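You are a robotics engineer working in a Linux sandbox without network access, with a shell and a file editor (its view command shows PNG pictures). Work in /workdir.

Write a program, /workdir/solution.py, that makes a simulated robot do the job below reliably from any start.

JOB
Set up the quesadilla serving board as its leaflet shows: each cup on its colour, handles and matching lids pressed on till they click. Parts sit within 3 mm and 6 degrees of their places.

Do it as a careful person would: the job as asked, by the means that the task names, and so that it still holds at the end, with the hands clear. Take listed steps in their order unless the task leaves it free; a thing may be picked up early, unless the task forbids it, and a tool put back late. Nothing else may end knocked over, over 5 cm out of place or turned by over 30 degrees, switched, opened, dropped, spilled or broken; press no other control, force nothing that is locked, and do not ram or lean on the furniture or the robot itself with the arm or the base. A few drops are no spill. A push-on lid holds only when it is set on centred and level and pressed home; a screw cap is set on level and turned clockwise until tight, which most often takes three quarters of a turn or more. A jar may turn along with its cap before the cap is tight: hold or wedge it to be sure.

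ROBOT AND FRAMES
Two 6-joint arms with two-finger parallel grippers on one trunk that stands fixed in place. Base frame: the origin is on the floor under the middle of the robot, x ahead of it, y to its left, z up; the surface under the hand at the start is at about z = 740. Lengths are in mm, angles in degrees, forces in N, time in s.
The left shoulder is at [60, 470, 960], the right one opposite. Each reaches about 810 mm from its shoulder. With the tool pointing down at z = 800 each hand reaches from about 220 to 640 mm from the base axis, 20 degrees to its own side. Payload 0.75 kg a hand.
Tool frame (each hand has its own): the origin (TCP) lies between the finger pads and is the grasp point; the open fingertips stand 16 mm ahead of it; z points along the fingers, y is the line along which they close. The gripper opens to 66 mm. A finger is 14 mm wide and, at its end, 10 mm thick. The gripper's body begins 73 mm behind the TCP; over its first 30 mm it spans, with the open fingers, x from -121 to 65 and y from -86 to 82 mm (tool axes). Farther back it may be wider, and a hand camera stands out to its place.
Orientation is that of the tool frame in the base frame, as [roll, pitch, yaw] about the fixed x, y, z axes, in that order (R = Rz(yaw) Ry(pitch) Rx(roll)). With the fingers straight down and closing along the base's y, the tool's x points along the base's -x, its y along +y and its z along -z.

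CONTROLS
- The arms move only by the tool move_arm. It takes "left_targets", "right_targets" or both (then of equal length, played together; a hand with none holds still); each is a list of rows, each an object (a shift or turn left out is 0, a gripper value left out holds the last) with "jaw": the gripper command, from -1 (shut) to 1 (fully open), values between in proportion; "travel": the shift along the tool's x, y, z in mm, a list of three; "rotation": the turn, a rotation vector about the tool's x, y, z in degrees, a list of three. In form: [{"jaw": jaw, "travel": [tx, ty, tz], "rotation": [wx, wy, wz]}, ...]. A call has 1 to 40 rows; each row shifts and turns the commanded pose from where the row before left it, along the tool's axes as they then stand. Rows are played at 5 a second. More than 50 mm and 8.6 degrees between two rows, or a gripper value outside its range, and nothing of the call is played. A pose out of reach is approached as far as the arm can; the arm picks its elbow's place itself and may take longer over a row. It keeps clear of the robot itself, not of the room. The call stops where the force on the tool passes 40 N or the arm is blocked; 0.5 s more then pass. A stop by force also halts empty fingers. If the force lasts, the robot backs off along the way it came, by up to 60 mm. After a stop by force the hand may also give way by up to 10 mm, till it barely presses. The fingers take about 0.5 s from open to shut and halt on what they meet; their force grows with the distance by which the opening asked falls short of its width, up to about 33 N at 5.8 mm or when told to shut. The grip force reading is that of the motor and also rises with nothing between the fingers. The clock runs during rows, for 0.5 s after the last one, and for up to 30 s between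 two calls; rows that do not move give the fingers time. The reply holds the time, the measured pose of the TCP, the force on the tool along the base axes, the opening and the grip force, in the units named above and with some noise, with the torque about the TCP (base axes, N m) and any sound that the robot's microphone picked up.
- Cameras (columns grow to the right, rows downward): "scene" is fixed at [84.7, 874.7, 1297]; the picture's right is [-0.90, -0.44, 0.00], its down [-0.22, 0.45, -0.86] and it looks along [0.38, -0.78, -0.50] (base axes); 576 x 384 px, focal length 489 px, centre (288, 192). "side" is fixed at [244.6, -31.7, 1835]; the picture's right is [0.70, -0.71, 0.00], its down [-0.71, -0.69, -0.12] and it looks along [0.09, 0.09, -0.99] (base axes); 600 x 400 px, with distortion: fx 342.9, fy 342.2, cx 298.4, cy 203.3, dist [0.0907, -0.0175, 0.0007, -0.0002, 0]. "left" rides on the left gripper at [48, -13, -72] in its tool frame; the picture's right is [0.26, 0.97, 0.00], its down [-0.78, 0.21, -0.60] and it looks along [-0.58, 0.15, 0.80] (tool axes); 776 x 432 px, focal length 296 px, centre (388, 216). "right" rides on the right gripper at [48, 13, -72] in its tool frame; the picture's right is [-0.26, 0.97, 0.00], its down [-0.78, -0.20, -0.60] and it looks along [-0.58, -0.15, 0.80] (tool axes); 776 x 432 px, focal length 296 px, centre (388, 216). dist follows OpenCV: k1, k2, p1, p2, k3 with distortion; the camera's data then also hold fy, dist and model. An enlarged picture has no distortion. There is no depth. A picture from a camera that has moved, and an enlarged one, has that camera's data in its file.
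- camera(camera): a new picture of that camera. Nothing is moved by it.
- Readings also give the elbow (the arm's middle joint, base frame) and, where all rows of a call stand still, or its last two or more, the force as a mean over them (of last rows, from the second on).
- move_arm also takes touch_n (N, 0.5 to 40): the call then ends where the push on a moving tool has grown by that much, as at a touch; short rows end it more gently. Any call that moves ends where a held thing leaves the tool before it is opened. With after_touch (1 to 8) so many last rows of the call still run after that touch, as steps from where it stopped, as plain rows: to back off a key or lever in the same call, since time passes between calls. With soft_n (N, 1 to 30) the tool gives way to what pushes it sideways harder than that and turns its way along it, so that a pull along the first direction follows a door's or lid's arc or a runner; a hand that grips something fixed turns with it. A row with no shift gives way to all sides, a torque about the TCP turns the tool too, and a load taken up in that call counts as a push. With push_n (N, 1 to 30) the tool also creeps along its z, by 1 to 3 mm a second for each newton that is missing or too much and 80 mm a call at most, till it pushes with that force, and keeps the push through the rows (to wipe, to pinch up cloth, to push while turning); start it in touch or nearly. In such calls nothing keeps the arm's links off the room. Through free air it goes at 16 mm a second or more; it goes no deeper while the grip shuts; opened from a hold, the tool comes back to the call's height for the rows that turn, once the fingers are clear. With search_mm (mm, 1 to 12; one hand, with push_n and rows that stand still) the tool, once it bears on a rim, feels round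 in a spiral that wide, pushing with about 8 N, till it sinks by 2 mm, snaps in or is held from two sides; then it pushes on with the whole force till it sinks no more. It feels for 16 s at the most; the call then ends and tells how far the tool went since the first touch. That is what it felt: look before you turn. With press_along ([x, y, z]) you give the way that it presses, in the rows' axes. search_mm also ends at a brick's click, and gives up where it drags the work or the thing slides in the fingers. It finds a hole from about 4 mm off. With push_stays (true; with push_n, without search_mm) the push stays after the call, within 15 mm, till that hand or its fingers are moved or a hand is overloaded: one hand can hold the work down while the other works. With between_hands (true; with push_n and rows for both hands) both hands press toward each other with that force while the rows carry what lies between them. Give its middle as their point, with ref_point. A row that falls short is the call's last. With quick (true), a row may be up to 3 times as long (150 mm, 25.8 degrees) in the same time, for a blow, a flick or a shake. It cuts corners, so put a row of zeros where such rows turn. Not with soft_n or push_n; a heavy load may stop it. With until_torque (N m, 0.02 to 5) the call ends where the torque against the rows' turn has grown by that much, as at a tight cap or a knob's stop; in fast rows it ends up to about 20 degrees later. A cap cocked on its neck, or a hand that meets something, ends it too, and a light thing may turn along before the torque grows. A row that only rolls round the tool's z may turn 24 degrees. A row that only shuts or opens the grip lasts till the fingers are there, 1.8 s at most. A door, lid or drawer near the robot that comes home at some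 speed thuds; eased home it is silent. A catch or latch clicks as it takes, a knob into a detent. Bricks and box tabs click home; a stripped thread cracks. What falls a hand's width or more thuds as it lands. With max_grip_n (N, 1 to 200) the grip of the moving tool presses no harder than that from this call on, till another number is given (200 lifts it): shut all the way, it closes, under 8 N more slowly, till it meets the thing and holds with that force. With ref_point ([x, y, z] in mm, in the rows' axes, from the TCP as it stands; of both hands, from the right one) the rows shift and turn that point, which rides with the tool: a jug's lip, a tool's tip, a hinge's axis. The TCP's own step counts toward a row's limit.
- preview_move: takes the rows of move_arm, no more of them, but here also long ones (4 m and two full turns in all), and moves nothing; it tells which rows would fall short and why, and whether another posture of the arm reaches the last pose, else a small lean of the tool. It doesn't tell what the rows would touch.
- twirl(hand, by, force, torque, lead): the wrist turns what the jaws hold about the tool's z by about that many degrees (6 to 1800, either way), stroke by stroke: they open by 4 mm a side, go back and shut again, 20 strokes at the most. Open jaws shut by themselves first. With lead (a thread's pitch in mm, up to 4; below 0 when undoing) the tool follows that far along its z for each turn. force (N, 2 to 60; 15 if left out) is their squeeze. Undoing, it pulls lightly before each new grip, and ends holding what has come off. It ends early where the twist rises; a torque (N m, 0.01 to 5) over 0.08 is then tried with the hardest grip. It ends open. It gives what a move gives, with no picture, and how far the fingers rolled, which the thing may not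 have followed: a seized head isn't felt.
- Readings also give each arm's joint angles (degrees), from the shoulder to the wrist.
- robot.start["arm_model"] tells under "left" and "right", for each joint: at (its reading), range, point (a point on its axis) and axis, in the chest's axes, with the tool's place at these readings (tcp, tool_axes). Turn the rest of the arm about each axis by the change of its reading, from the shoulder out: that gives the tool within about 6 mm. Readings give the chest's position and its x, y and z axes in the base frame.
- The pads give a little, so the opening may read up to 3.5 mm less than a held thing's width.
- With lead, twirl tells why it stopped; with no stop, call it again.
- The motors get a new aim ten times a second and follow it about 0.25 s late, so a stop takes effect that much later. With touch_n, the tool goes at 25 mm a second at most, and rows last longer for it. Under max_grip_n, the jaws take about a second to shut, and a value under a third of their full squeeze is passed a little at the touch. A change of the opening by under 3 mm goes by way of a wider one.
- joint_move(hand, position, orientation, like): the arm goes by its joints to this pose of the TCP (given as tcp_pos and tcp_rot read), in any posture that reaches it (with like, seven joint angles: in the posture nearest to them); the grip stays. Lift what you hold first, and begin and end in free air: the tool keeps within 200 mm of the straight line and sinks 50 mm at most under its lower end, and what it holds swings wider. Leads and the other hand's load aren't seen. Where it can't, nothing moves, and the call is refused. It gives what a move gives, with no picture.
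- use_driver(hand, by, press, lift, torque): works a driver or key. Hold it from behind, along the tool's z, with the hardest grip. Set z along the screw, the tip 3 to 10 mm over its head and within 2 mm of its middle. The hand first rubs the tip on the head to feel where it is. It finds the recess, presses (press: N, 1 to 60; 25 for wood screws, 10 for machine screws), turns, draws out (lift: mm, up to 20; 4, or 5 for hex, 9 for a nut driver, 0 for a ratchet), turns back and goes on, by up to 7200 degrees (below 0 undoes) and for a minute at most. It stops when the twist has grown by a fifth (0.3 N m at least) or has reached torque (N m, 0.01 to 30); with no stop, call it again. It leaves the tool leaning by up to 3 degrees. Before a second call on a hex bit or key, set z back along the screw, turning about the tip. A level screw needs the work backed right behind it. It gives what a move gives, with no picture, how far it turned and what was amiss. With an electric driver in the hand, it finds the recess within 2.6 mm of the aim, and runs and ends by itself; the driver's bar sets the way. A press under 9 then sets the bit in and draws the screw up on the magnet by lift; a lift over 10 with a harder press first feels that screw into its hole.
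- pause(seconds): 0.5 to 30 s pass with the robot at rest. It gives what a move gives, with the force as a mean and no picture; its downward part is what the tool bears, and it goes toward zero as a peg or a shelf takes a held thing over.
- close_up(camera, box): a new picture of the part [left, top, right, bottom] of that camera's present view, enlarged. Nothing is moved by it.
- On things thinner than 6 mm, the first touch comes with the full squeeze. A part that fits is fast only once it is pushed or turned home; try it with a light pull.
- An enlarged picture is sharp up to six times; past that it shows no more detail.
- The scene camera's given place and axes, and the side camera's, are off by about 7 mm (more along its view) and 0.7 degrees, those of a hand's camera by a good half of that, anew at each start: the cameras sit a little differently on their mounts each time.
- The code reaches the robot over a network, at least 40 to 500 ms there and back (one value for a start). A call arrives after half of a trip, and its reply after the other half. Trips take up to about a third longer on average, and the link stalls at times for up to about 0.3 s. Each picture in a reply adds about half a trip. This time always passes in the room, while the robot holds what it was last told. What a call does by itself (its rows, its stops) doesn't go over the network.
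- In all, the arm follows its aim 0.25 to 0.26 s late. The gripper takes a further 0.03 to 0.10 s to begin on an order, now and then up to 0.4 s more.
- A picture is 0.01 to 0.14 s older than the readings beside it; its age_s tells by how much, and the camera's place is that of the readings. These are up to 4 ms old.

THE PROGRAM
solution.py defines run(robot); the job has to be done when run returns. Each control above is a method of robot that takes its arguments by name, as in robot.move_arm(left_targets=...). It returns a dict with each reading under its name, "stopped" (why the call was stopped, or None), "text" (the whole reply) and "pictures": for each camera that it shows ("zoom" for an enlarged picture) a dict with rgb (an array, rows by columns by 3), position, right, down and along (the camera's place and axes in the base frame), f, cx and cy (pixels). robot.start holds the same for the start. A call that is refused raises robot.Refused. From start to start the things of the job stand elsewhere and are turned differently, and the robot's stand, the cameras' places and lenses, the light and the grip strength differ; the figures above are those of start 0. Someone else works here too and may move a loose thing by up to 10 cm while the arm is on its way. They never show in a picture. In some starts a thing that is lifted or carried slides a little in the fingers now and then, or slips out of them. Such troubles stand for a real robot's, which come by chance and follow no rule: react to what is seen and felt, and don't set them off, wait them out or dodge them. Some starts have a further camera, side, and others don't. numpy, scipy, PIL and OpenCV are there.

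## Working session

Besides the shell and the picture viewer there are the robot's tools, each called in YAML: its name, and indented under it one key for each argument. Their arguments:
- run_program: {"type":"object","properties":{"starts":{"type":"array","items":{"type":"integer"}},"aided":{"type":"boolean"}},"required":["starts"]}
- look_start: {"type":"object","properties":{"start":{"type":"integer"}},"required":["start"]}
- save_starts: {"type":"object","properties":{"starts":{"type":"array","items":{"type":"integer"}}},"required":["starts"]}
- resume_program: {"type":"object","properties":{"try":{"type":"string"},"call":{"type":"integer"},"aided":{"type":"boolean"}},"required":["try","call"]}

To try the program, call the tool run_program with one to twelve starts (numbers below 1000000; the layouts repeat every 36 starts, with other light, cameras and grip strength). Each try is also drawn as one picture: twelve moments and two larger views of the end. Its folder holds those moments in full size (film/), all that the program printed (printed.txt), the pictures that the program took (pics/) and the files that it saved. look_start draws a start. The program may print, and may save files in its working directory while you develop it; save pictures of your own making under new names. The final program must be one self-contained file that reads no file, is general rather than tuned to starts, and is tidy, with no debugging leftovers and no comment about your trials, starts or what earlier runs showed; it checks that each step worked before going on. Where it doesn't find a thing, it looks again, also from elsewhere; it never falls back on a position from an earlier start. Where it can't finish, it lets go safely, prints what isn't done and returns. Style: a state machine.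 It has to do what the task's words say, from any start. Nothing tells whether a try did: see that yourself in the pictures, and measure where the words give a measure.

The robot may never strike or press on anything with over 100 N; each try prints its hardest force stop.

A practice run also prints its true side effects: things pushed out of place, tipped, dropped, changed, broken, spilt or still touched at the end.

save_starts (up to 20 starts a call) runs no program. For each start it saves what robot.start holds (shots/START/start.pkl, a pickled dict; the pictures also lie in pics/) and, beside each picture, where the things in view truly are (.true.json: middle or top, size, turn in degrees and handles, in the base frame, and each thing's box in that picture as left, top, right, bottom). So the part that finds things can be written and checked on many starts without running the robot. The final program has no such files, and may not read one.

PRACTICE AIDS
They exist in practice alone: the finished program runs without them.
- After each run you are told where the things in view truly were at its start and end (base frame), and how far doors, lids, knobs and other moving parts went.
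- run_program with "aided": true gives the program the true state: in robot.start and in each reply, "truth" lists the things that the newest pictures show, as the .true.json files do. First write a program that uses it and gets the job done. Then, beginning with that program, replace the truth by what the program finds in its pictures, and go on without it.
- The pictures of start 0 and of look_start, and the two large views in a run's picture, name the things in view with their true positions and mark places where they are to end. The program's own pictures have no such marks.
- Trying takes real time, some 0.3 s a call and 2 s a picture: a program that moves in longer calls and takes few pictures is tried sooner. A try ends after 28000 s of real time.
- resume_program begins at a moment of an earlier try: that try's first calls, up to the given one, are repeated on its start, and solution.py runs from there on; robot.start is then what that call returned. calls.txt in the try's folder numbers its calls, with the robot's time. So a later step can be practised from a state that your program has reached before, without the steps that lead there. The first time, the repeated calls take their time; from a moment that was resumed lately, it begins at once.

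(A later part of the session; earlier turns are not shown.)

```bash
cd /workdir/dev; cat p4_arm.py p5_plan.py
```

```text
# ---------------------------------------------------------------- moving an arm

LIMITS = np.array([[-100, -75, 18.5, -150, 12, -170], [100, 80, 160, 150, 120, 170]], float)
WIDE_OPEN = 66.0
CLEAR_Z = 848.0


class Trouble(Exception):
    """A step did not go as it should."""


def can_reach(hand, T):
    if norm(wrist(hand, T)) > REACH:
        return False
    q = inverse(hand, T)
    return bool((q > LIMITS[0]).all() and (q < LIMITS[1]).all())


def drawn_in(hand, T, spare=0.0):
    """The pose, drawn level toward the shoulder as far as is needed to reach it."""
    w = wrist(hand, T)
    room = np.sqrt(max((REACH - spare) ** 2 - w[2] ** 2, 1.0))
    return shift(*(w[:2] * min(0.0, room / norm(w[:2]) - 1))) @ T


def heading(hand, point):
    way = np.asarray(point, float) - SHOULDER[hand]
    return np.arctan2(way[1], way[0]) / RAD


def parked(hand):
    point = (340, 500 * SIDE[hand], 1030)
    return flat(*point, heading(hand, point)) @ pose(DOWN)


def peering(hand, point, distance, yaw=0.0, lean=0.0):
    """A pose from which the hand's camera sees a point, clear of the fingers. The line of sight is turned
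    by yaw from the arm's heading and leans by lean, and also outward as far as the arm needs."""
    sight = turn(2, yaw) @ turn(1, -lean) @ pose(DOWN) @ shift(z=-distance) @ turn(1, 14) @ shift(*-nominal_mount(hand)[:3, 3])
    for outward in range(0, 60, 3):
        T = flat(*point, heading(hand, point)) @ turn(1, -outward) @ sight
        if can_reach(hand, T):
            return T
    return None


def line(A, B, step, twist=0.0):
    """Poses from after A up to B. The twist is the part of the turn that is made about the upright."""
    rest = rotvec(inv(A) @ turn(2, -twist) @ B)
    count = int(max(1, np.ceil(max(norm(B[:3, 3] - A[:3, 3]) / step, (abs(twist) + norm(rest)) / (0.2 * step)))))
    return [pose(turn(2, twist * t)[:3, :3] @ A[:3, :3] @ rot(rest * t), A[:3, 3] + t * (B[:3, 3] - A[:3, 3]))
            for t in np.arange(1, count + 1) / count]


def swing(hand, A, B, step):
    """A way from A to B that turns the wrist the way round on which it stays within its range."""
    qa, qb = inverse(hand, A), inverse(hand, B)
    near = (qb[0] - qa[0]) - (qb[5] - qa[5])
    D = B[:3, :3] @ A[:3, :3].T
    twist = np.arctan2(D[1, 0] - D[0, 1], D[0, 0] + D[1, 1]) / RAD
    twist += 360 * round((near - twist) / 360)
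    return [drawn_in(hand, T, -4.0) for T in line(A, B, step, twist)]


class Arm:
    """One arm. Poses given to it are true ones. Its joints stick, so each is commanded ahead of where it
    is to come to rest, by a lead that depends on the way it moves; a trim takes up the rest."""

    LEADS = np.array([[-0.15, 0.0, -0.7, -0.15, -0.25, -0.2], [0.15, -0.35, -0.05, 0.2, 0.25, 0.2]])
    SLACK = np.array([0.08, 0.5, 0.25, 0.15, 0.15, 0.15])
    LAG_AFTER_PUSH = np.array([0, -0.4, -0.8, 0, 0, 0])
    located = True

    def __init__(self, robot, hand):
        self.robot, self.hand, self.calibration = robot, hand, Calibration(hand)
        self.rising, self.lifting_lead, self.trim = np.ones(6, bool), -2.3, np.zeros(3)
        self.bias, self.load = np.zeros(3), None
        self.take(robot.start)
        self.command, self.anchored = self.reading, False

    def take(self, reply):
        self.reply, self.opening = reply, reply[self.hand + "_opening"]
        turned = Rotation.from_euler("xyz", reply[self.hand + "_tcp_rot"], degrees=True).as_matrix()
        self.reading = pose(turned, reply[self.hand + "_tcp_pos"] + self.bias)

    @property
    def tool(self):
        return self.calibration.true(self.reading)

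    T = tool

    def look(self):
        self.picture = self.robot.camera(camera=self.hand)["pictures"][self.hand]
        view = self.calibration.view(self.picture, fingers(round(self.opening)))
        self.bias = self.bias + np.clip(0.2 * (view.reading - self.reading)[:3, 3], -0.05, 0.05)
        self.reading = view.reading
        return view

    def play(self, rows, **options):
        for first in range(0, len(rows), 40):
            self.take(self.robot.move_arm(**{self.hand + "_targets": rows[first:first + 40]}, **options))
            if self.reply["stopped"] or "push_n" in options:
                self.command = forward(self.hand, inverse(self.hand, self.reading) + self.LAG_AFTER_PUSH)
                self.trim, self.anchored = np.zeros(3), False
                break
        return self.reply["stopped"]

    def follow(self, poses, rest=1, jaws=None, learn=True, **options):
        """Moves through the poses, one in each row."""
        q, rows = inverse(self.hand, self.reading), []
        first = q[1]
        for T in poses:
            aim = self.calibration.reading(T)
            target = inverse(self.hand, aim)
            self.rising = np.where(np.abs(target - q) > self.SLACK, target > q, self.rising)
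            q = np.where((target > q) == self.rising, target, q)
            lead = np.where(self.rising, self.LEADS[1], self.LEADS[0])
            lever = norm(wrist(self.hand, aim)[:2]) / 500
            lead[1] += 0.0 if self.rising[1] else self.lifting_lead * lever
            for command in line(self.command, shift(*self.trim) @ forward(self.hand, target + lead), 42.0):
                step, self.command = offset(self.command, command), command
                rows.append({"travel": step[:3].tolist(), "rotation": step[3:].tolist()})
        if jaws is not None:
            rows[0]["jaw"] = jaw_value(jaws)
        if self.play(rows + [{}] * rest, **options):
            raise Trouble(f"the {self.hand} arm was stopped: {self.reply['stopped']}")
        reached = inverse(self.hand, self.reading)[1]
        if learn and self.rising[1]:
            self.trim = np.clip(self.trim + 0.6 * (aim - self.reading)[:3, 3], -12, 12)
        elif learn and reached < first - 1:
            self.lifting_lead += 0.4 * np.clip(target[1] - reached, -1, 1)

    def move(self, T, step, **options):
        self.follow(line(self.tool, T, step), **options)

    def settle(self, T, within):
        """Moves to a pose, and corrects itself till it is that near to it in the level plane."""
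        for _ in range(5):
            self.move(T, 3)
            if apart(self.tool, T) < within and abs(self.tool[2, 3] - T[2, 3]) < 1.5:
                break

    def lift(self, height):
        """Goes straight up, gently at first."""
        A = self.tool
        self.move(shift(z=8) @ A, 3, learn=False)
        self.trim[:2] += 0.7 * np.clip((A - self.tool)[:2, 3], -5, 5)
        self.follow(line(shift(z=8) @ A, shift(z=18) @ A, 5) + line(shift(z=18) @ A, shift(z=height) @ A, 10), learn=self.anchored)

    def press(self, force, **options):
        """Pushes straight down; tells whether a click was heard."""
        self.play([{}] * (3 if options else 8), push_n=force, press_along=(-UP @ self.tool[:3, :3]).tolist(), **options)
        return self.clicked()

    def clicked(self):
        return any("snap" in line_ or "click" in line_ for line_ in self.reply["text"].splitlines() if line_.startswith("heard"))

    def holds(self, kind):
        return max(kind.width - 4, 1.0) < self.opening < kind.width + 2.5

    def travel(self, T, jaws=None):
        """Goes to a pose, over all that stands on the table."""
        points = np.vstack([FINGER_WEDGE] + [solid.corners for solid in HAND_BODY]
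                           + ([apply(self.load.local, self.load.kind.shape.corners)] if self.load else []))
        A, step = self.tool, 30.0 if self.load else 40.0
        up, over = (drawn_in(self.hand, shift(z=max(0.0, CLEAR_Z - apply(P, points)[:, 2].min())) @ P, -4.0) for P in (A, T))
        if not self.anchored:
            self.follow(line(A, up, step), learn=False)
            self.anchor()
            A = up = self.tool
        way = line(A, up, step) + swing(self.hand, up, over, step) + [over] + line(over, T, 0.7 * step)
        self.follow(way, rest=2, jaws=jaws)

    def anchor(self):
        """Makes the commanded pose known again."""
        self.command = drawn_in(self.hand, self.command, 3.0)
        angles = Rotation.from_matrix(self.command[:3, :3]).as_euler("xyz", degrees=True)
        self.take(self.robot.joint_move(hand=self.hand, position=self.command[:3, 3].tolist(), orientation=angles.tolist(),
                                        like=list(self.reply[self.hand + "_joint angles"])))
        self.trim, self.anchored = np.zeros(3), True

    def set_jaws(self, opening, squeeze=200.0):
        self.play([{"jaw": jaw_value(opening)}, {}], max_grip_n=squeeze)


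def jaw_value(opening):
    return float(np.clip(2 * opening / WIDE_OPEN - 1, -1, 1))


# ---------------------------------------------------------------- planning grips

class Room:
    """The things as obstacles for the hand."""

    def __init__(self, things):
        self.cloud = np.vstack([apply(thing.T, thing.kind.shape.skin) for thing in things])
        self.slabs = [(thing.kind.shape.solids[0], inv(thing.T)) for thing in things if thing.kind in (BOARD, RACK)]

    def gap(self, solids, points, corners):
        gaps = [solid.depth(points).min(initial=99.0) for solid in solids] + [corners[:, 2].min() - TABLE_Z]
        return min(gaps + [slab_.depth(apply(back, corners)).min() for slab_, back in self.slabs])

    def crowding(self, T, opening):
        """A cost for how near the fingers and the hand's body come to things."""
        points = apply(inv(T), self.cloud[np.linalg.norm(self.cloud - T[:3, 3], axis=1) < 190])
        mirrored = np.c_[points[:, 0], np.abs(points[:, 1]) - opening / 2, points[:, 2]]
        finger = self.gap(FINGER, mirrored[np.abs(points[:, 0]) < 45], apply(T, fingers(round(opening)).corners))
        corners = apply(T, np.vstack([solid.corners for solid in HAND_BODY]))
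        body = self.gap(HAND_BODY, points[points[:, 2] < -45], corners)
        if finger < 0.5 or body < 3:
            return np.inf
        at_leaflet = (corners[:, 0] - 0.3 * (corners[:, 2] - TABLE_Z)).max() - 700
        return (6 * ramp(finger, 6, 0) ** 2 + 6 * ramp(body, 16, 2) ** 2 + 8 * ramp(at_leaflet, 0, 50) ** 2
                + 3 * ramp(corners[:, 2].min(), 785, 755))


def grip_pose(kind, lean, tip=0.0):
    """The tool in a part's frame. It leans about the line along which the jaws close; if it also tips
    about the part's long axis, the closing jaws turn the part that much."""
    return shift(z=kind.grip_z) @ turn(0, tip) @ turn(1, -lean) @ pose(DOWN) @ shift(*((0, 0, 7) - FINGERTIP))


def looking(T, near):
    """Where the tool halts to look at what it is to grip at pose T."""
    up, back = (14, 18) if near else (20, 50)
    return shift(z=up) @ T @ shift(z=-back)


def strain(hand, T):
    """A cost for how near to its limits the arm comes at a pose and while lifting from it."""
    if not (can_reach(hand, T) and can_reach(hand, shift(z=45) @ T)):
        return np.inf
    q = inverse(hand, T)
    return 3 * ramp(norm(wrist(hand, T)), 540, REACH) ** 2 + (q[5] / 150) ** 4 + (q[3] / 110) ** 4 + ramp(q[4], 40, 12)


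def stance(room, hand, kind, T, grips, leaving):
    """The cheapest way to hold a part that is at a pose: its cost, and the tool's pose in the part's frame.
    grips lists such poses with their costs; the part's symmetry adds more."""
    options = [(cost + strain(hand, T @ turn(2, yaw) @ G), turn(2, yaw) @ G) for cost, G in grips for yaw in kind.turns]
    best = (np.inf, None)
    for cost, G in sorted(options, key=lambda option: option[0]):
        if cost >= best[0]:
            break
        cost += room.crowding(T @ G, kind.width + kind.spare * (0.6 if leaving else 1))
        if cost < best[0] and not leaving:
            cost += 0.5 * sum(room.crowding(looking(T @ G, near), WIDE_OPEN) for near in (True, False))
        if cost < best[0]:
            best = (cost, G)
    return best


Carry = collections.namedtuple("Carry", "cost hand grip held")
NO_CARRY = Carry(np.inf, None, None, None)


def plan_carry(room, kind, source, target, free_standing, limit=np.inf):
    """The cheapest way for one hand to take a part from one pose to another."""
    best = NO_CARRY
    tips = (0, 10, -10, 20, -20, 30, -30) if free_standing and not kind.round else (0,)
    for lean in sorted(range(0 if kind.round else -56, 57, 8), key=abs):
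        base = (lean / 25) ** 2
        for hand in HANDS:
            if base < min(best.cost, limit):
                held = grip_pose(kind, lean)
                cost = base + stance(room, hand, kind, target, [(0.0, held)], True)[0]
                if cost < min(best.cost, limit):
                    more, grip = stance(room, hand, kind, source, [(3 * bool(tip) + abs(tip) / 5, grip_pose(kind, lean, tip)) for tip in tips], False)
                    if cost + more < min(best.cost, limit):
                        best = Carry(cost + more, hand, grip, held)
    return best


def plan_move(world, parts, goal, stops):
    """Which of the parts to take, how, and where to: to the goal, or first to a stop from which it can be passed on."""
    board, kind = world.board.T, goal.kind
    best, cost = (None, None, None), np.inf
    rooms = {part: Room(world.things(part)) for part in parts}
    for part in parts:
        carry = plan_carry(rooms[part], kind, part.T, board @ goal.local, part.carrier is None, cost)
        if carry.cost < cost:
            best, cost = (part, carry, goal), carry.cost
    for part in (part for part in parts if part.carrier is not world.board or cost == np.inf):
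        for stop in stops if cost > 9 else ():
            onward = plan_carry(rooms[part], kind, board @ stop.local, board @ goal.local, False, cost - 5)
            if onward.hand:
                carry = plan_carry(rooms[part], kind, part.T, board @ stop.local, part.carrier is None, cost - 5 - onward.cost)
                if carry.hand:
                    best, cost = (part, carry, stop), carry.cost + onward.cost + 5
    return best
```

```bash
cd /workdir/dev; cat p6_world.py
```

```text
# ---------------------------------------------------------------- what is known of the table

def upright(T, z):
    return flat(T[0, 3], T[1, 3], z, yaw_of(T))


class World:
    """The board, the rack and the parts, as far as they have been found."""

    def __init__(self):
        self.board, self.rack = Thing(BOARD), Thing(RACK)
        self.parts = [Thing(kind, local, self.rack) for kind, local in RACK_SEATS]
        self.parts += [Thing(kind) for step in LEAFLET_STEPS for kind, _ in step if kind.colour]
        self.board_yaw, self.mistaken = 0.0, []

    def things(self, *left_out):
        return [thing for thing in [self.board, self.rack] + self.parts if thing.located and thing not in left_out]

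    def missing(self):
        return [thing for thing in [self.board, self.rack] + self.parts if thing.local is None]

    def riders(self, thing):
        return [part for part in self.parts if part.carrier is thing]

    def shape(self, thing):
        """A thing's shape, together with all that stands in it."""
        return Group([(thing.kind.shape, np.eye(4))] + [(part.kind.shape, part.local) for part in self.riders(thing)])

    def blockers(self, thing, T):
        return [(other.kind.shape, other.T) for other in self.things(thing, *self.riders(thing)) if apart(other.T, T) < 260]

    def fit(self, views, thing, T, sigma):
        return track(views, self.shape(thing), T, sigma, self.blockers(thing, T))

    def fit_standing(self, view, thing, T, shifted, turned):
        """Fits a thing that stands on the table, allowing for what the calibration leaves."""
        T = upright(T, BOARD_Z if thing is self.board else TABLE_Z + 2 * (thing.kind is QUESADILLA))
        own = np.diag([shifted, shifted, 2.0 * (thing.kind is QUESADILLA), 0, 0, 0 if thing.kind.round else turned])
        spread = np.hstack([own, about(view.tool, T, [0, 0, 1.0, 0.2, 0.2, 0])])
        return self.fit([view], thing, T, spread[:, spread.any(0)])

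    def candidates(self, views, plan, thing):
        if thing is self.board:
            outline = BOARD.shape.marks[BOARD.shape.marks[:, 12] == 0.5]
            yaws = self.board_yaw + np.arange(-45, 46, 3)
            return [(1.0, T) for view in views for _, T in sweep_board(view, plan, yaws, outline)]
        wanted = sum(other.kind is thing.kind for other in self.parts)
        return sweep_colour(views, plan, thing.kind, 4 * wanted + 5) if thing.kind.colour else []

    def spot(self, views, plan, thing):
        """The likeliest poses of a thing in the views, each with its merit, best first."""
        found = []
        for score, T in self.candidates(views, plan, thing):
            near = best_views(views, self.shape(thing), T, 2) if score > 0.15 and self.is_free(thing, T) else []
            fits = [self.fit_standing(view, thing, T, 5, 5) for view in near]
            fits = [fit for fit in fits if fit.seen > 15]
            if fits:
                agreed = len(fits) == 2 and apart(fits[0].T, fits[1].T) < 8
                merit = np.mean([fit.support for fit in fits]) * min(1.0, 0.5 + score) * (1.0 if agreed else 0.8)
                doubted = any(kind is thing.kind and apart(place, T) < 25 for kind, place in self.mistaken)
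                found.append((merit - 0.15 * doubted, fits[0].T))
        return sorted(found, key=lambda item: -item[0])

    def find(self, views, plan):
        """Looks for all missing things in the views. Returns places that are worth a closer look."""
        hints, spotted = [], {}
        for thing in self.missing():
            if thing.kind not in spotted:
                spotted[thing.kind] = self.spot(views, plan, thing)
            free = [(merit, T) for merit, T in spotted[thing.kind] if self.is_free(thing, T)]
            if free and free[0][0] > 0.52:
                thing.put(free[0][1])
            else:
                hints += [T[:3, 3] for merit, T in free[:2] if merit > 0.28]
        return hints

    def is_free(self, thing, T):
        """Whether a thing at this pose would keep clear of the known ones."""
        corners = thing.kind.shape.corners
        core = apply(T, np.vstack([scale * corners + (1 - scale) * corners.mean(0) for scale in (0.2, 0.6)]))
        return not any(solid.depth(apply(inv(other.T), core)).min() < 0
                       for other in self.things(thing, *self.riders(thing)) for solid in other.kind.shape.solids)
```

```bash
cd /workdir/dev; cat p7_job.py; cat x1.py
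```

```text
# ---------------------------------------------------------------- the job

State = enum.Enum("State", "CALIBRATE SURVEY CHOOSE SEARCH APPROACH GRASP ALIGN INSERT RELEASE CHECK RECOVER INSPECT FINISH DONE")
TRIES = 6
CALIBRATION_SIGHTS = ((230, -50, 5), (220, 0, 35), (200, 100, 15), (210, 45, 28), (190, 10, 12))
SURVEY_SIGHTS = ((620, 70, 0), (640, 270, 0), (480, 290, 0), (330, 270, 0), (430, 250, 90))


class Job:
    """The state machine. Each state is a method that returns the next state."""

    def __init__(self, robot):
        self.robot, self.world = robot, World()
        self.arms = {hand: Arm(robot, hand) for hand in HANDS}
        self.arm = self.arms["right"]
        self.seats = [Seat(kind, local, n) for n, step in enumerate(LEAFLET_STEPS) for kind, local in step]
        self.pictures, self.hints = [], []
        self.goal = self.seat = self.part = self.carry = self.aim = None
        self.setbacks, self.inspections = 0, 0

    def run(self):
        state = State.CALIBRATE
        while state is not State.DONE:
            try:
                state = self.step(state)
            except (Trouble, self.robot.Refused) as trouble:
                print(f"{state.name}: {trouble}")
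                self.setbacks += 1
                state = State.DONE if state is State.FINISH else State.RECOVER if self.setbacks < 40 else State.FINISH

    def step(self, state):
        return getattr(self, state.name.lower())()

    # ---- looking

    def use(self, hand):
        """Makes room for one arm by parking the other."""
        if self.arm.hand != hand:
            self.arm.travel(parked(self.arm.hand))
        self.arm = self.arms[hand]
        return self.arm

    def peer(self, point, distance, yaw=0.0, lean=0.0):
        """A view of a point from the hand in use, if it can reach a place for that."""
        arm = self.arm
        T = peering(arm.hand, point, distance, yaw, lean)
        if T is None:
            return None
        arm.travel(T, None if arm.load else WIDE_OPEN)
        view = arm.look()
        view.blockers += [(arm.load.kind.shape, arm.load.T)] if arm.load else []
        return view

    def lose(self, thing):
        """Gives up what is known of a thing's place, and looks there first."""
        self.hints.insert(0, thing.T[:3, 3])
        if thing is self.world.board:
            self.world.board_yaw = yaw_of(thing.T)
        thing.carrier = thing.local = None

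    def refit(self, thing, view, shifted, turned):
        """Corrects the pose of a thing on the table by a view; tells whether it is still there."""
        fit = self.world.fit_standing(view, thing, thing.T, shifted, turned)
        if fit.support > 0.45:
            thing.put(fit.T)
        return fit.support > 0.45

    def refit_load(self, view):
        """Finds how the held part sits between the fingers now."""
        part = self.arm.load
        pads = view.tool @ shift(*FINGERTIP - (0, 0, 7))
        fits = []
        for slide in (1.0, 3.5):
            spread = about(pads, part.T, [1.5 * slide, 0.5, 1.5 * slide, 1.2, 2.0 * slide, 0.9])
            spread[5] *= not part.kind.round
            fits.append(self.world.fit([view], part, part.T, spread))
        fit = fits[fits[1].support > fits[0].support + 0.08]
        if fit.support > 0.3:
            part.put(fit.T, self.arm)

    # ---- states

    def calibrate(self):
        """Finds the board and, by views of it from many sides, where each hand truly is."""
        sightings, board = [], None
        for hand in HANDS:
            self.arms[hand].anchor()
        for hand in HANDS:
            arm, side = self.use(hand), SIDE[hand]
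            self.peer((400, 40 * side, BOARD_Z) if board is None else board[:3, 3], 320, 45 * side, 14)
            arm.calibration.fit_mount(arm.picture, round(arm.opening))
            view = arm.calibration.view(arm.picture, fingers(round(arm.opening)))
            if board is None:
                board = sweep_board(view, Plan(200, 640, -340, 340, 3.0), np.arange(0, 360, 4), BOARD.shape.marks)[0][1]
            for n, sight in enumerate((None,) + CALIBRATION_SIGHTS):
                if sight:
                    view = self.peer(board[:3, 3], sight[0], sight[1] * side, sight[2])
                    if view is None:
                        continue
                self.pictures.append((arm, arm.picture))
                fit = track([view], BOARD.shape, board, about(view.tool, board, np.array([8, 8, 8, 2.5, 2.5, 2.5]) * (0.4 if n else 1)))
                if fit.support > 0.6:
                    sightings.append(Sighting(arm.calibration, view, fit))
                    board, misfit = calibrate([a.calibration for a in self.arms.values()], sightings, board)
            for x, y, yaw in SURVEY_SIGHTS:
                point = (x, board[1, 3] + y * side - 40 * (side < 0), TABLE_Z)
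                if self.peer(point, 300, yaw * side - heading(hand, point), 8 * (x > 600)):
                    self.pictures.append((arm, arm.picture))
        self.world.board.put(board)
        return State.SURVEY

    def survey(self):
        """Finds the parts in the pictures taken so far."""
        views = [arm.calibration.view(picture, fingers(66)) for arm, picture in self.pictures]
        middle = self.world.board.T[1, 3]
        self.hints = self.world.find(views, Plan(220, 780, middle - 540, middle + 440, 3.0))
        return State.CHOOSE

    def search(self):
        """Looks for the missing things at the next likely place."""
        x, y = self.hints.pop(0)[:2]
        if not self.arm.load and y * SIDE[self.arm.hand] < (-110 if x < 520 else -30):
            self.use("left" if y > 0 else "right")
        views = [self.peer((x, y, TABLE_Z), 330, yaw, 10) for yaw in (-50, 50)]
        views = [view for view in views if view]
        if views:
            self.world.find(views, Plan(x - 260, x + 260, y - 260, y + 260, 3.0))
        return State.CHOOSE

    def comb(self):
        """Plans a search of the whole table."""
        places = [np.array([x, y]) for x in (370, 600) for y in range(-540, 541, 180)]
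        self.hints = sorted(places, key=lambda place: (place[1] * SIDE[self.arm.hand] < 0, abs(place[1])))

    def choose(self):
        """Decides which part goes where next, and by which hand."""
        world = self.world
        if not world.missing():
            self.hints = []
        if self.hints:
            return State.SEARCH
        due = [seat for seat in self.seats if not seat.part and seat.tries < TRIES and not self.lacks_cup(seat)]
        if self.arm.load:
            return self.go_on_with_load()
        if not due:
            return State.INSPECT
        due = [seat for seat in due if seat.step == due[0].step]
        seated = [seat.part for seat in self.seats]
        loose = [part for part in world.things(*seated) if any(part.kind is seat.kind for seat in due)]
        ready = [seat for seat in due if any(part.kind is seat.kind for part in loose)]
        if not ready or not world.board.located:
            for seat in due:
                seat.tries += TRIES // 2
            self.comb()
            return State.CHOOSE
        self.goal = goal = max(ready, key=lambda seat: sum(apart(world.board.T @ seat.local, part.T) for part in loose))
        loose = [part for part in loose if part.kind is goal.kind]
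        loose = [part for part in loose if apart(part.T, world.board.T @ goal.local) < 12] or loose
        self.part, self.carry, self.seat = plan_move(world, loose, goal, self.stops(goal))
        if self.part is None:
            raise Trouble(f"no way found to bring a {goal.kind.title} to its place")
        return State.APPROACH

    def cup_under(self, seat):
        return next(other for other in self.seats if other.kind is CUPS[seat.kind.colour]).part

    def lacks_cup(self, seat):
        return seat.kind.name == "lid" and not self.cup_under(seat)

    def stops(self, goal):
        """Free places where a part can be put down on its way to the goal."""
        kind, stops = goal.kind, []
        if kind in (DIVIDER, SPOON, QUESADILLA):
            stops += [seat for seat in self.seats if seat.kind is kind and seat is not goal]
        if kind.colour:
            stops += [Seat(kind, flat(u, v, 0, yaw)) for u, v in ((-85, -72), (-85, 72), (-40, -72), (-40, 72))
                      for yaw in ((0,) if kind is not HANDLE else (0, 30, -30))]
        return [stop for stop in stops if self.world.is_free(Thing(kind), self.world.board.T @ stop.local)]

    def go_on_with_load(self):
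        """Goes on with the held part; if its place can't be reached, it is put down at a stop."""
        if not self.world.board.located:
            return State.FINISH
        part, room = self.arm.load, Room(self.world.things(self.arm.load))
        for seat in ([self.seat] if self.goal.tries < TRIES else []) + self.stops(self.goal):
            if stance(room, self.arm.hand, part.kind, self.world.board.T @ seat.local, [(0.0, inv(part.local))], True)[1] is not None:
                self.seat = seat
                return State.ALIGN
        return State.FINISH

    def approach(self):
        """Goes over the part, and makes sure of its pose from far and from near."""
        part, arm = self.part, self.use(self.carry.hand)
        thing, planned = part.carrier or part, part.T
        arm.travel(looking(part.T @ self.carry.grip, False), WIDE_OPEN)
        for near in (False, True):
            if near:
                arm.move(looking(part.T @ self.carry.grip, True), 14, rest=2)
            view = arm.look()
            if not self.refit(thing, view, *((1.5, 1.2) if near else (5, 4))):
                self.world.mistaken.append((thing.kind, thing.T))
                self.lose(thing)
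                raise Trouble(f"the {thing.kind.title} is not where it was")
            if part.carrier is self.world.board:
                fit = self.world.fit([view], part, part.T, [2, 2, 0, 0, 0, 0 if part.kind.round else 2])
                part.put(fit.T, part.carrier)
            if apart(part.T, planned) > 12:
                return State.CHOOSE
        return State.GRASP

    def grasp(self):
        arm, part, grip = self.arm, self.part, self.carry.grip
        kind, T = part.kind, part.T @ grip
        arm.move(shift(z=12) @ T @ shift(z=-8), 4, jaws=kind.width + kind.spare, rest=2)
        arm.move(shift(z=5) @ T, 6)
        arm.move(T, 2.5)
        if norm((arm.tool - T)[:3, 3]) > 2.5:
            arm.move(T, 2.5)
        slid = offset(grip, inv(part.T) @ arm.tool)
        if norm(slid[:3]) > 5:
            raise Trouble(f"the hand does not get to the {kind.title}")
        arm.set_jaws(0, kind.squeeze)
        if not arm.holds(kind):
            self.lose(part)
            raise Trouble(f"the fingers missed the {kind.title}")
        arm.load, part.carrier, part.local = part, arm, inv(nudge(self.carry.held, slid * (1, 0, 1, 0, 1, 0)))
        arm.lift(45)
        self.refit_load(arm.look())
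        return State.CHOOSE

    def target(self):
        """The pose that the part is to have."""
        T = self.world.board.T @ self.aim
        if self.seat.depth and self.seat.kind.name == "lid":
            T[:2, 3] = self.cup_under(self.seat).T[:2, 3]
        return T

    def above(self, height):
        """The tool's pose that holds the part so high over its place."""
        return shift(z=height) @ self.target() @ inv(self.arm.load.local)

    def height(self):
        return self.arm.load.T[2, 3] - self.target()[2, 3]

    def sight(self, shifted, turned):
        """Measures the held part and its place in one picture."""
        view, world = self.arm.look(), self.world
        self.refit_load(view)
        if not self.refit(world.board, view, shifted, turned):
            self.lose(world.board)
            raise Trouble("the board is not where it was")
        if self.seat.depth and self.seat.kind.name == "lid":
            cup = self.cup_under(self.seat)
            fit = world.fit([view], cup, cup.T, [0.7, 0.7, 0, 0, 0, 0])
            if fit.support > 0.45:
                cup.put(fit.T, world.board)

    def align(self):
        """Carries the part over its place and brings it in line with it."""
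        arm, world, seat = self.arm, self.world, self.seat
        part, board = arm.load, world.board
        grip = stance(Room(world.things(part)), arm.hand, part.kind, board.T @ seat.local, [(0.0, inv(part.local))], True)[1]
        self.aim = seat.local @ grip @ part.local
        top = apply(board.T, world.shape(board).corners)[:, 2].max()
        arm.travel(self.above(max(top + 8 - self.target()[2, 3], seat.depth + 26)))
        self.sight(3, 2)
        arm.move(self.above(seat.depth + 11), 8)
        self.sight(1, 0.6)
        arm.move(self.above(seat.depth + 5), 3)
        return State.INSERT

    def insert(self):
        """Lowers the part into its place and, if it is of that sort, presses it home."""
        arm, seat = self.arm, self.seat
        kind = seat.kind
        if not seat.depth or kind is QUESADILLA or kind.name == "cup":
            self.set_down()
        else:
            arm.settle(self.above(seat.depth + 2), 1.0)
            arm.move(self.above(seat.depth - 3.5), 1.5, learn=False)
            clicked = arm.clicked()
            if kind in (DIVIDER, SPOON) and self.height() < seat.depth - 2:
                arm.move(self.above(-1), 3, learn=False)
            if kind in (DIVIDER, SPOON):
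                if self.height() > 2.0:
                    arm.press(10, search_mm=3)
            else:
                clicked = clicked or arm.press(14, search_mm=3) or arm.press(26)
                if not clicked:
                    raise Trouble(f"the {kind.title} did not click")
        if self.height() > 3.5:
            raise Trouble(f"the {kind.title} does not go down into its place")
        return State.RELEASE

    def set_down(self):
        arm, seat = self.arm, self.seat
        if seat.depth:
            arm.settle(self.above(seat.depth + 2), 1.5)
        if seat.depth > 20:
            arm.move(self.above(12), 4)
            self.sight(0.7, 0.4)
        arm.move(self.above(4), 2.5)
        if self.height() > 7.5:
            arm.press(6, search_mm=3)
        else:
            arm.settle(self.above(0.8), 0.9)

    def release(self):
        arm, part = self.arm, self.arm.load
        target = self.target()
        arm.set_jaws(part.kind.width + 0.6 * part.kind.spare)
        part.put(target, self.world.board)
        arm.load, T = None, arm.tool
        arm.lift(32)
        arm.move(looking(T, False), 15, jaws=WIDE_OPEN, rest=2, learn=False)
        return State.CHECK

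    def check(self):
        """Looks whether the part has stayed where it was put."""
        world, part, seat = self.world, self.part, self.seat
        view = self.arm.look()
        if not self.refit(world.board, view, 2, 1):
            self.lose(world.board)
        elif seat is self.goal and not self.is_in_place(view, part, seat):
            raise Trouble(f"the {part.kind.title} does not sit right")
        if seat is self.goal:
            seat.part = part
        return State.CHOOSE

    def is_in_place(self, view, part, seat):
        kind, board = part.kind, self.world.board
        fit = self.world.fit([view], part, part.T, [2.5, 2.5, 1.5, 2, 2, 0 if kind.round else 2])
        error = offset(part.T, fit.T)
        return fit.support > 0.4 and norm(error[:3]) < 4.5 and norm(error[3:]) < 6

    def recover(self):
        """After a setback: gets the hand clear, and notes a part that it has lost."""
        arm, part = self.arm, self.arm.load
        if self.goal:
            self.goal.tries += 1
        arm.play([{}] * 2)
        if part and not arm.holds(part.kind):
            self.lose(part)
            arm.load = None
        if not arm.load and arm.opening < WIDE_OPEN - 8:
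            arm.set_jaws(arm.opening + 8)
        arm.anchored = False
        arm.lift(40)
        return State.CHOOSE if self.world.board.located or self.hints else State.CALIBRATE

    def inspect(self):
        return State.FINISH

    def finish(self):
        """Takes the hands away and tells what isn't done."""
        for seat in self.seats:
            if not seat.part:
                print(f"Not done: a {seat.kind.title} is not in its place.")
        self.arm.travel(parked(self.arm.hand))
        return State.DONE


def run(robot):
    Job(robot).run()
import rec, devlog
def run(robot):
    robot=rec.Recorder(robot); say=devlog.hook(globals(),robot); J=Job(robot); J.run(); print(robot.n,'calls',round(robot.t))
```

```bash
cd /workdir/dev; cat devlog.py rec.py snaps.py fitdim.py mo.py data.py tworld.py; ls /workdir/runs; ls /workdir/runs/013_start9
```

```text
"dev only: logging hooks, applied to the solution's globals"
import numpy as np, cv2, os, dbg, types, time, builtins, pickle
np.set_printoptions(suppress=True,precision=1,linewidth=220,floatmode='fixed')
def hook(g,robot,pics=True):
    S=types.SimpleNamespace(**g); Arm,World,Job=g['Arm'],g['World'],g['Job']
    os.makedirs('dbg',exist_ok=True); log=open('log.txt','w'); st={'quiet':0}
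    def say(*a): print(robot.n,*a,file=log,flush=True)
    def pr(*a): say('!!',*a); builtins.print(robot.n,*a)
    g['say']=say; g['print']=pr
    follow=Arm.follow
    def f(s,poses,*a,**k):
        try: return follow(s,poses,*a,**k)
        finally:
            T=s.tool; W=poses[-1]
            say('move',s.hand[0],len(poses),W[:3,3],'err',T[:3,3]-W[:3,3],'%.1f'%S.norm(S.rotvec(T@S.inv(W))),'Fz',s.reply[s.hand+'_contact_force'][2],'op',s.opening,sound(s.reply))
    Arm.follow=f
    def sound(r):
        t=[l for l in r['text'].split('\n') if not l.startswith(('left_','right_','time_s','chest')) and l.strip() and 'joints allow' not in l]
        return ' | '.join(t).replace('; the commanded pose is now the measured one','').replace('tool went since the first touch','went').replace('it sank and bears again, or is held from two sides','sank')[:300]
    play=Arm.play
    def p(s,rows,**k):
        r=play(s,rows,**k)
        if k: say('play',' '.join('%s=%s'%(a,b) for a,b in k.items() if a!='press_along'),s.tool[:3,3],'op',s.opening,'grip',s.reply[s.hand+'_grip_force'],'F',np.array(s.reply[s.hand+'_contact_force']),sound(s.reply))
        return r
    Arm.play=p
    fit=World.fit; cnt=[0]
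    def w(s,views,thing,T,sigma,*a,**k):
        r=fit(s,views,thing,T,sigma,*a,**k)
        if st['quiet']: return r
        cnt[0]+=1
        say('fit',cnt[0],thing.kind.title,'sup %.2f seen %.0f share %.2f'%(r.support,r.seen,r.share),'d',S.offset(T,r.T),'at',r.T[:3,3])
        if pics:
            im=dbg.draw(S,views[0],[(s.shape(thing),r.T,s.blockers(thing,r.T))]); cv2.putText(im,'%d #%d %s %.2f'%(robot.n,cnt[0],thing.kind.title,r.support),(5,425),0,.6,(0,255,0),2)
            cv2.imwrite('dbg/%03d.jpg'%cnt[0],im)
        return r
    World.fit=w
    spot=World.spot
    def sp(s,views,plan,thing,*a):
        st['quiet']+=1
        try: r=spot(s,views,plan,thing,*a)
        finally: st['quiet']-=1
        say('spot',thing.kind.title,' '.join('%.2f(%d,%d,%d)'%(m,T[0,3],T[1,3],S.yaw_of(T)) for m,T in r[:7])); return r
    World.spot=sp
    look=Arm.look; snaps=open('snaps.pkl','wb')
    def lk(s):
        v=look(s); J=st.get('job')
        if J:
            W=J.world; allt=[W.board,W.rack]+W.parts
            pickle.dump(dict(n=robot.n,hand=s.hand,frame=v.frame,tool=v.tool,op=s.opening,state=st['state'],part=allt.index(J.part) if J.part else -1,cal=(s.calibration.values,s.calibration.mount),
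              things=[(t.kind.title,t.T.copy() if t.located else None,'table' if t.carrier is None else 'hand' if isinstance(t.carrier,Arm) else t.carrier.kind.name) for t in allt]),snaps); snaps.flush()
        return v
    Arm.look=lk
    step=Job.step
    def stp(s,state):
        n=st['state']=state.name; st['job']=s
        if n=='APPROACH': say('=====',s.part.kind.title,'from',s.part.T[:3,3],'to',s.seat.local[:2,3],'' if s.seat is s.goal else 'RELAY',s.carry.hand,'cost %.1f lean %.0f tip %.0f'%(s.carry.cost,180-S.lean_of(s.carry.held),np.degrees(np.arcsin(abs(s.carry.grip[2,1])))))
        elif n=='RELEASE': say('--',n,'height %.1f'%s.height(),'off',(s.arm.load.T-s.target())[:2,3])
        elif n!='CHOOSE': say('--',n)
        return step(s,state)
    Job.step=stp
    return say
"dev only: record every call and reply; replay them offline"
import pickle, numpy as np, cv2, os, time
class Recorder:
    def __init__(s,robot):
        s._r=robot; s.start=robot.start; s.Refused=robot.Refused; s.n=0; s.f=open('rec.pkl','wb'); pickle.dump(('start',{},robot.start),s.f); s.t=0
    def __getattr__(s,name):
        fn=getattr(s._r,name)
        def call(**k):
            t=time.time()
            try: r=fn(**k)
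            except s.Refused as e:
                pickle.dump((name,k,str(e)),s.f); s.f.flush(); raise
            s.n+=1; s.t+=time.time()-t
            q=dict(r)
            if r.get('pictures'): q['pictures']={c:{**p,'rgb':cv2.imencode('.png',p['rgb'],[cv2.IMWRITE_PNG_COMPRESSION,1])[1]} for c,p in r['pictures'].items()}
            pickle.dump((name,k,q),s.f); s.f.flush(); return r
        return call
def load(path):
    out=[]
    with open(os.path.join(path,'rec.pkl'),'rb') as f:
        while True:
            try: out.append(pickle.load(f))
            except EOFError: return out
def unpack(r):
    if isinstance(r,dict) and r.get('pictures'):
        r=dict(r); r['pictures']={c:{**p,'rgb':p['rgb'] if p['rgb'].ndim==3 else cv2.imdecode(p['rgb'],1)} for c,p in r['pictures'].items()}
    return r
class End(BaseException): pass
class Replay:
    class Refused(Exception): pass
    def __init__(s,path,stop=10**9):
        s.log=load(path); s.start=s.log[0][2]; s.n=0; s.i=0; s.stop=stop
    def __getattr__(s,name):
        def call(**k):
            s.i+=1
            if s.i>=len(s.log) or s.n>=s.stop: raise End('end of record')
            nm,kk,r=s.log[s.i]
            if nm!=name or set(kk)!=set(k): raise End(f'diverged at {s.n+1}: {name} {list(k)} vs {nm} {list(kk)}')
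            if isinstance(r,str): raise s.Refused(r)
            s.n+=1; return unpack(r)
        return call
"views of a run with the things as believed then"
import pickle, rec, sol as S, numpy as np
KINDS={k.title:k for k in [S.BOARD,S.RACK,S.HANDLE,S.DIVIDER,S.SPOON,S.QUESADILLA,*S.CUPS.values(),*S.LIDS.values()]}
class Run:
        s.snaps=[]
        with open(path+'/snaps.pkl','rb') as f:
            try:
                while True: s.snaps.append(pickle.load(f))
            except EOFError: pass
        s.calls=[c for c in rec.load(path) if not isinstance(c[2],str)]; s.by={x['n']:x for x in s.snaps}
        s.cal={x['hand']:x['cal'] for x in s.snaps}
    def picture(s,x): return rec.unpack(s.calls[x['n']][2])['pictures'][x['hand']]
    def view(s,x):
        C=S.Calibration(x['hand']); C.values,C.mount=s.cal[x['hand']] if x['state']=='CALIBRATE' else x['cal']
        return C.view(s.picture(x),S.fingers(round(x['op'])))
    def world(s,x):
        W=S.World(); allt=[W.board,W.rack]+W.parts
        for t,(name,T,c) in zip(allt,x['things']):
            t.carrier=t.local=None
            if T is not None: t.put(T,{'board':W.board,'rack':W.rack}.get(c))
            t.where=c
        return W,allt
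import numpy as np, sol as S
from scipy.spatial import cKDTree
def measure(e,half,step):
    t=e.responses(half,step); r=np.arange(len(t))
    pk=(t*np.exp(-.5*(np.arange(-half,half+1)/half)**2))[:,1:-1].argmax(1)+1
    a,b,c=t[r,pk-1],t[r,pk],t[r,pk+1]
    found=(pk-half+np.clip((a-c)/(2*(a-2*b+c)-1e-9),-1,1))*step
    return found,b**2/(b**2+.02**2)*(b>.9*np.maximum(a,c))*e.weight
def fitdim(make,g,gs,obs,sched=((6,2),(5,1.5),(4,1),(3,1),(3,1),(3,1)),verbose=True):
    "make(g,arg)->Shape; obs: dict(views=[(view,arg)],T,sigma,blockers)"
    g=dict(g); g0=dict(g); keys=list(gs); n=len(keys)
    for o in obs: o['d']=np.zeros(6); o['sigma']=np.maximum(np.array(o['sigma'],float),1e-3)
    for half,step in sched:
        cache={}
        def sh(k,arg):
            if (k,arg) not in cache: cache[k,arg]=make(g if k is None else {**g,k:g[k]+.25},arg)
            return cache[k,arg]
        rows=[]
        for o in obs:
            T=S.nudge(o['T'],o['d']); A=[];J=[];F=[];W=[]
            for v,arg in o['views']:
                e=S.Edges(v,sh(None,arg),T,o.get('blockers',()))
                if len(e.uv)<3: continue
                f,w=measure(e,half,step); cols=[]
                for k in keys:
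                    e2=S.Edges(v,sh(k,arg),T,o.get('blockers',()))
                    i=cKDTree(np.c_[e2.uv,e2.normal*10,e2.marks[:,:3]*2]).query(np.c_[e.uv,e.normal*10,e.marks[:,:3]*2])[1]
                    d=((e2.uv[i]-e.uv)*(e.normal+e2.normal[i])/2).sum(1)/.25
                    d[np.abs(d)>4*v.f/np.linalg.norm(v.eye-T[:3,3])+10]=0; cols.append(d)
                A.append(np.array(cols).T);J.append(e.jacobian);F.append(f);W.append(w*min(1,100/max(w.sum(),1)))
            rows.append((np.vstack(A),np.vstack(J),np.concatenate(F),np.concatenate(W)) if A else None)
        N=n+6*len(obs); x=np.zeros(N)
        prior=np.r_[[1/gs[k]**2 for k in keys],np.concatenate([1/o['sigma']**2 for o in obs])]
        cur=np.r_[[g[k]-g0[k] for k in keys],np.concatenate([o['d'] for o in obs])]
        for it in range(6):
            H=np.diag(prior); b=-prior*cur; ss=sw=st=0
            for i,r in enumerate(rows):
                if r is None: continue
                idx=np.r_[:n,n+6*i:n+6*i+6]; M=np.c_[r[0],r[1]]; res=r[2]-M@x[idx]
                w=r[3]/(1+(res/(.45*half*step))**2)**2
                H[np.ix_(idx,idx)]+=M.T@(M*w[:,None]); b[idx]+=M.T@(w*r[2]); ss+=w@res**2; sw+=w.sum(); st+=r[3].sum()
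            x=np.linalg.solve(H,b)
        for j,k in enumerate(keys): g[k]+=x[j]
        for i,o in enumerate(obs): o['d']=o['d']+x[n+6*i:n+6*i+6]
        if verbose: print({k:round(float(g[k]),2) for k in keys},'rms %.2f in %.2f'%(np.sqrt(ss/sw),sw/st))
    print('sd',dict(zip(keys,np.sqrt(np.diag(np.linalg.inv(H)))[:n].round(2).tolist())))
    for o in obs: o['fit']=S.nudge(o['T'],o['d'])
    return g
import sys,cv2,dbg
d=sys.argv[1]; ids=[int(x) for x in sys.argv[2].split(',')]; cols=int(sys.argv[3]) if len(sys.argv)>3 else 2; s=float(sys.argv[4]) if len(sys.argv)>4 else 1
dbg.grid([cv2.imread(f'{d}/dbg/{i:03d}.jpg') for i in ids],cols,s=s)
import pickle, sol as S, numpy as np, json
def truth(s):
    return json.load(open(f'/workdir/shots/{s}/pics/000_scene.true.json'))['things']
def views(s):
    F=S.fingers(66)
    if s in (4,6,14):
        B,out=pickle.load(open(f'/tmp/views{s}.pkl','rb')); return B,[S.View(p,fr,[(F,tool)]) for h,p,fr,tool in out[::2]]
    B,cal,pics,L=pickle.load(open(f'/workdir/runs/009_start{s}/out.pkl','rb')); C={}
    for h in S.HANDS: C[h]=S.Calibration(h); C[h].values,C[h].mount=cal[h]
    return B,[C[h].view(p,F) for h,p in pics]
def runviews(path):
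    import rec
    cal,fits=pickle.load(open(path+'/cal.pkl','rb')); C={}; V={}; n=0; op={h:66 for h in S.HANDS}
    for h in S.HANDS: C[h]=S.Calibration(h); C[h].values,C[h].mount=cal[h]
    for name,k,r in rec.load(path)[1:]:
        if isinstance(r,str): continue
        n+=1
        if name=='camera' and k['camera'] in S.HANDS:
            h=k['camera']; V[n]=C[h].view(rec.unpack(r)['pictures'][h],S.fingers(round(op[h]))); V[n].hand=h
        elif 'left_opening' in r: op={h:r[h+'_opening'] for h in S.HANDS}
    return V,fits
import sys,time; sys.path.insert(0,'/workdir/dev')
from sol import *; import data
np.set_printoptions(suppress=True,precision=1,linewidth=200)
def world(s):
    T=data.truth(s); b=[t for t in T if 'board' in t['name']][0]
    board=Thing(BOARD,flat(*b['centre'][:2],764,b['yaw']))
    d=np.array([t['centre'][:2]+[t['yaw']] for t in T if t['name']=='divider']).mean(0)
    rack=Thing(RACK,flat(d[0],d[1],740,d[2]))
    parts=[Thing(k,L,rack) for k,L in RACK_SEATS]
    for t in T:
        if t['name']=='toasted quesadilla': parts.append(Thing(QUESADILLA,flat(*t['centre'][:2],t['foot_top_z'][0],t['yaw']+90)))
        for n,c in (('salsa','red'),('sour','white'),('guac','green')):
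            if t['name'].startswith(n): parts.append(Thing(CUPS[c],flat(*t['centre'][:2],740)))
    return board,rack,parts
if __name__=='__main__':
  for s in range(20):
    board,rack,parts=world(s); t=time.time(); out=[]
    for step in LEAFLET_STEPS:
        o=[]
        for kind,L in step[::-1]:
            c=[p for p in parts if p.kind is kind and p.carrier is not board]
            if not c: parts.append(Thing(kind,L,board)); continue
            plans=[(plan_carry(Room([board,rack]+[q for q in parts if q is not p]),kind,p.T,board.T@L,p.carrier is None and p.T[2,3]<742),p) for p in c]
            pl,p=min(plans,key=lambda x:x[0].cost)
            o.append('--' if pl.hand is None else '%s%d/%.0f'%(pl.hand[0],180-lean_of(pl.held),pl.cost)); p.put(board.T@L,board)
        if o: out.append(step[0][0].name[:3]+' '+' '.join(o))
    print(s,board.T[:2,3],' | '.join(out),'%.0fs'%(time.time()-t))
002_start4
003_start4
004_start4
005_start14
005_start4
005_start6
006_start6
007_start4
008_start0
008_start13
008_start9
009_start13
009_start9
010_start9
011_start9
012_start9
013_start9
calls.txt
dbg
film
film.png
log.txt
pics
printed.txt
rec.pkl
snaps.pkl
solution.py
```

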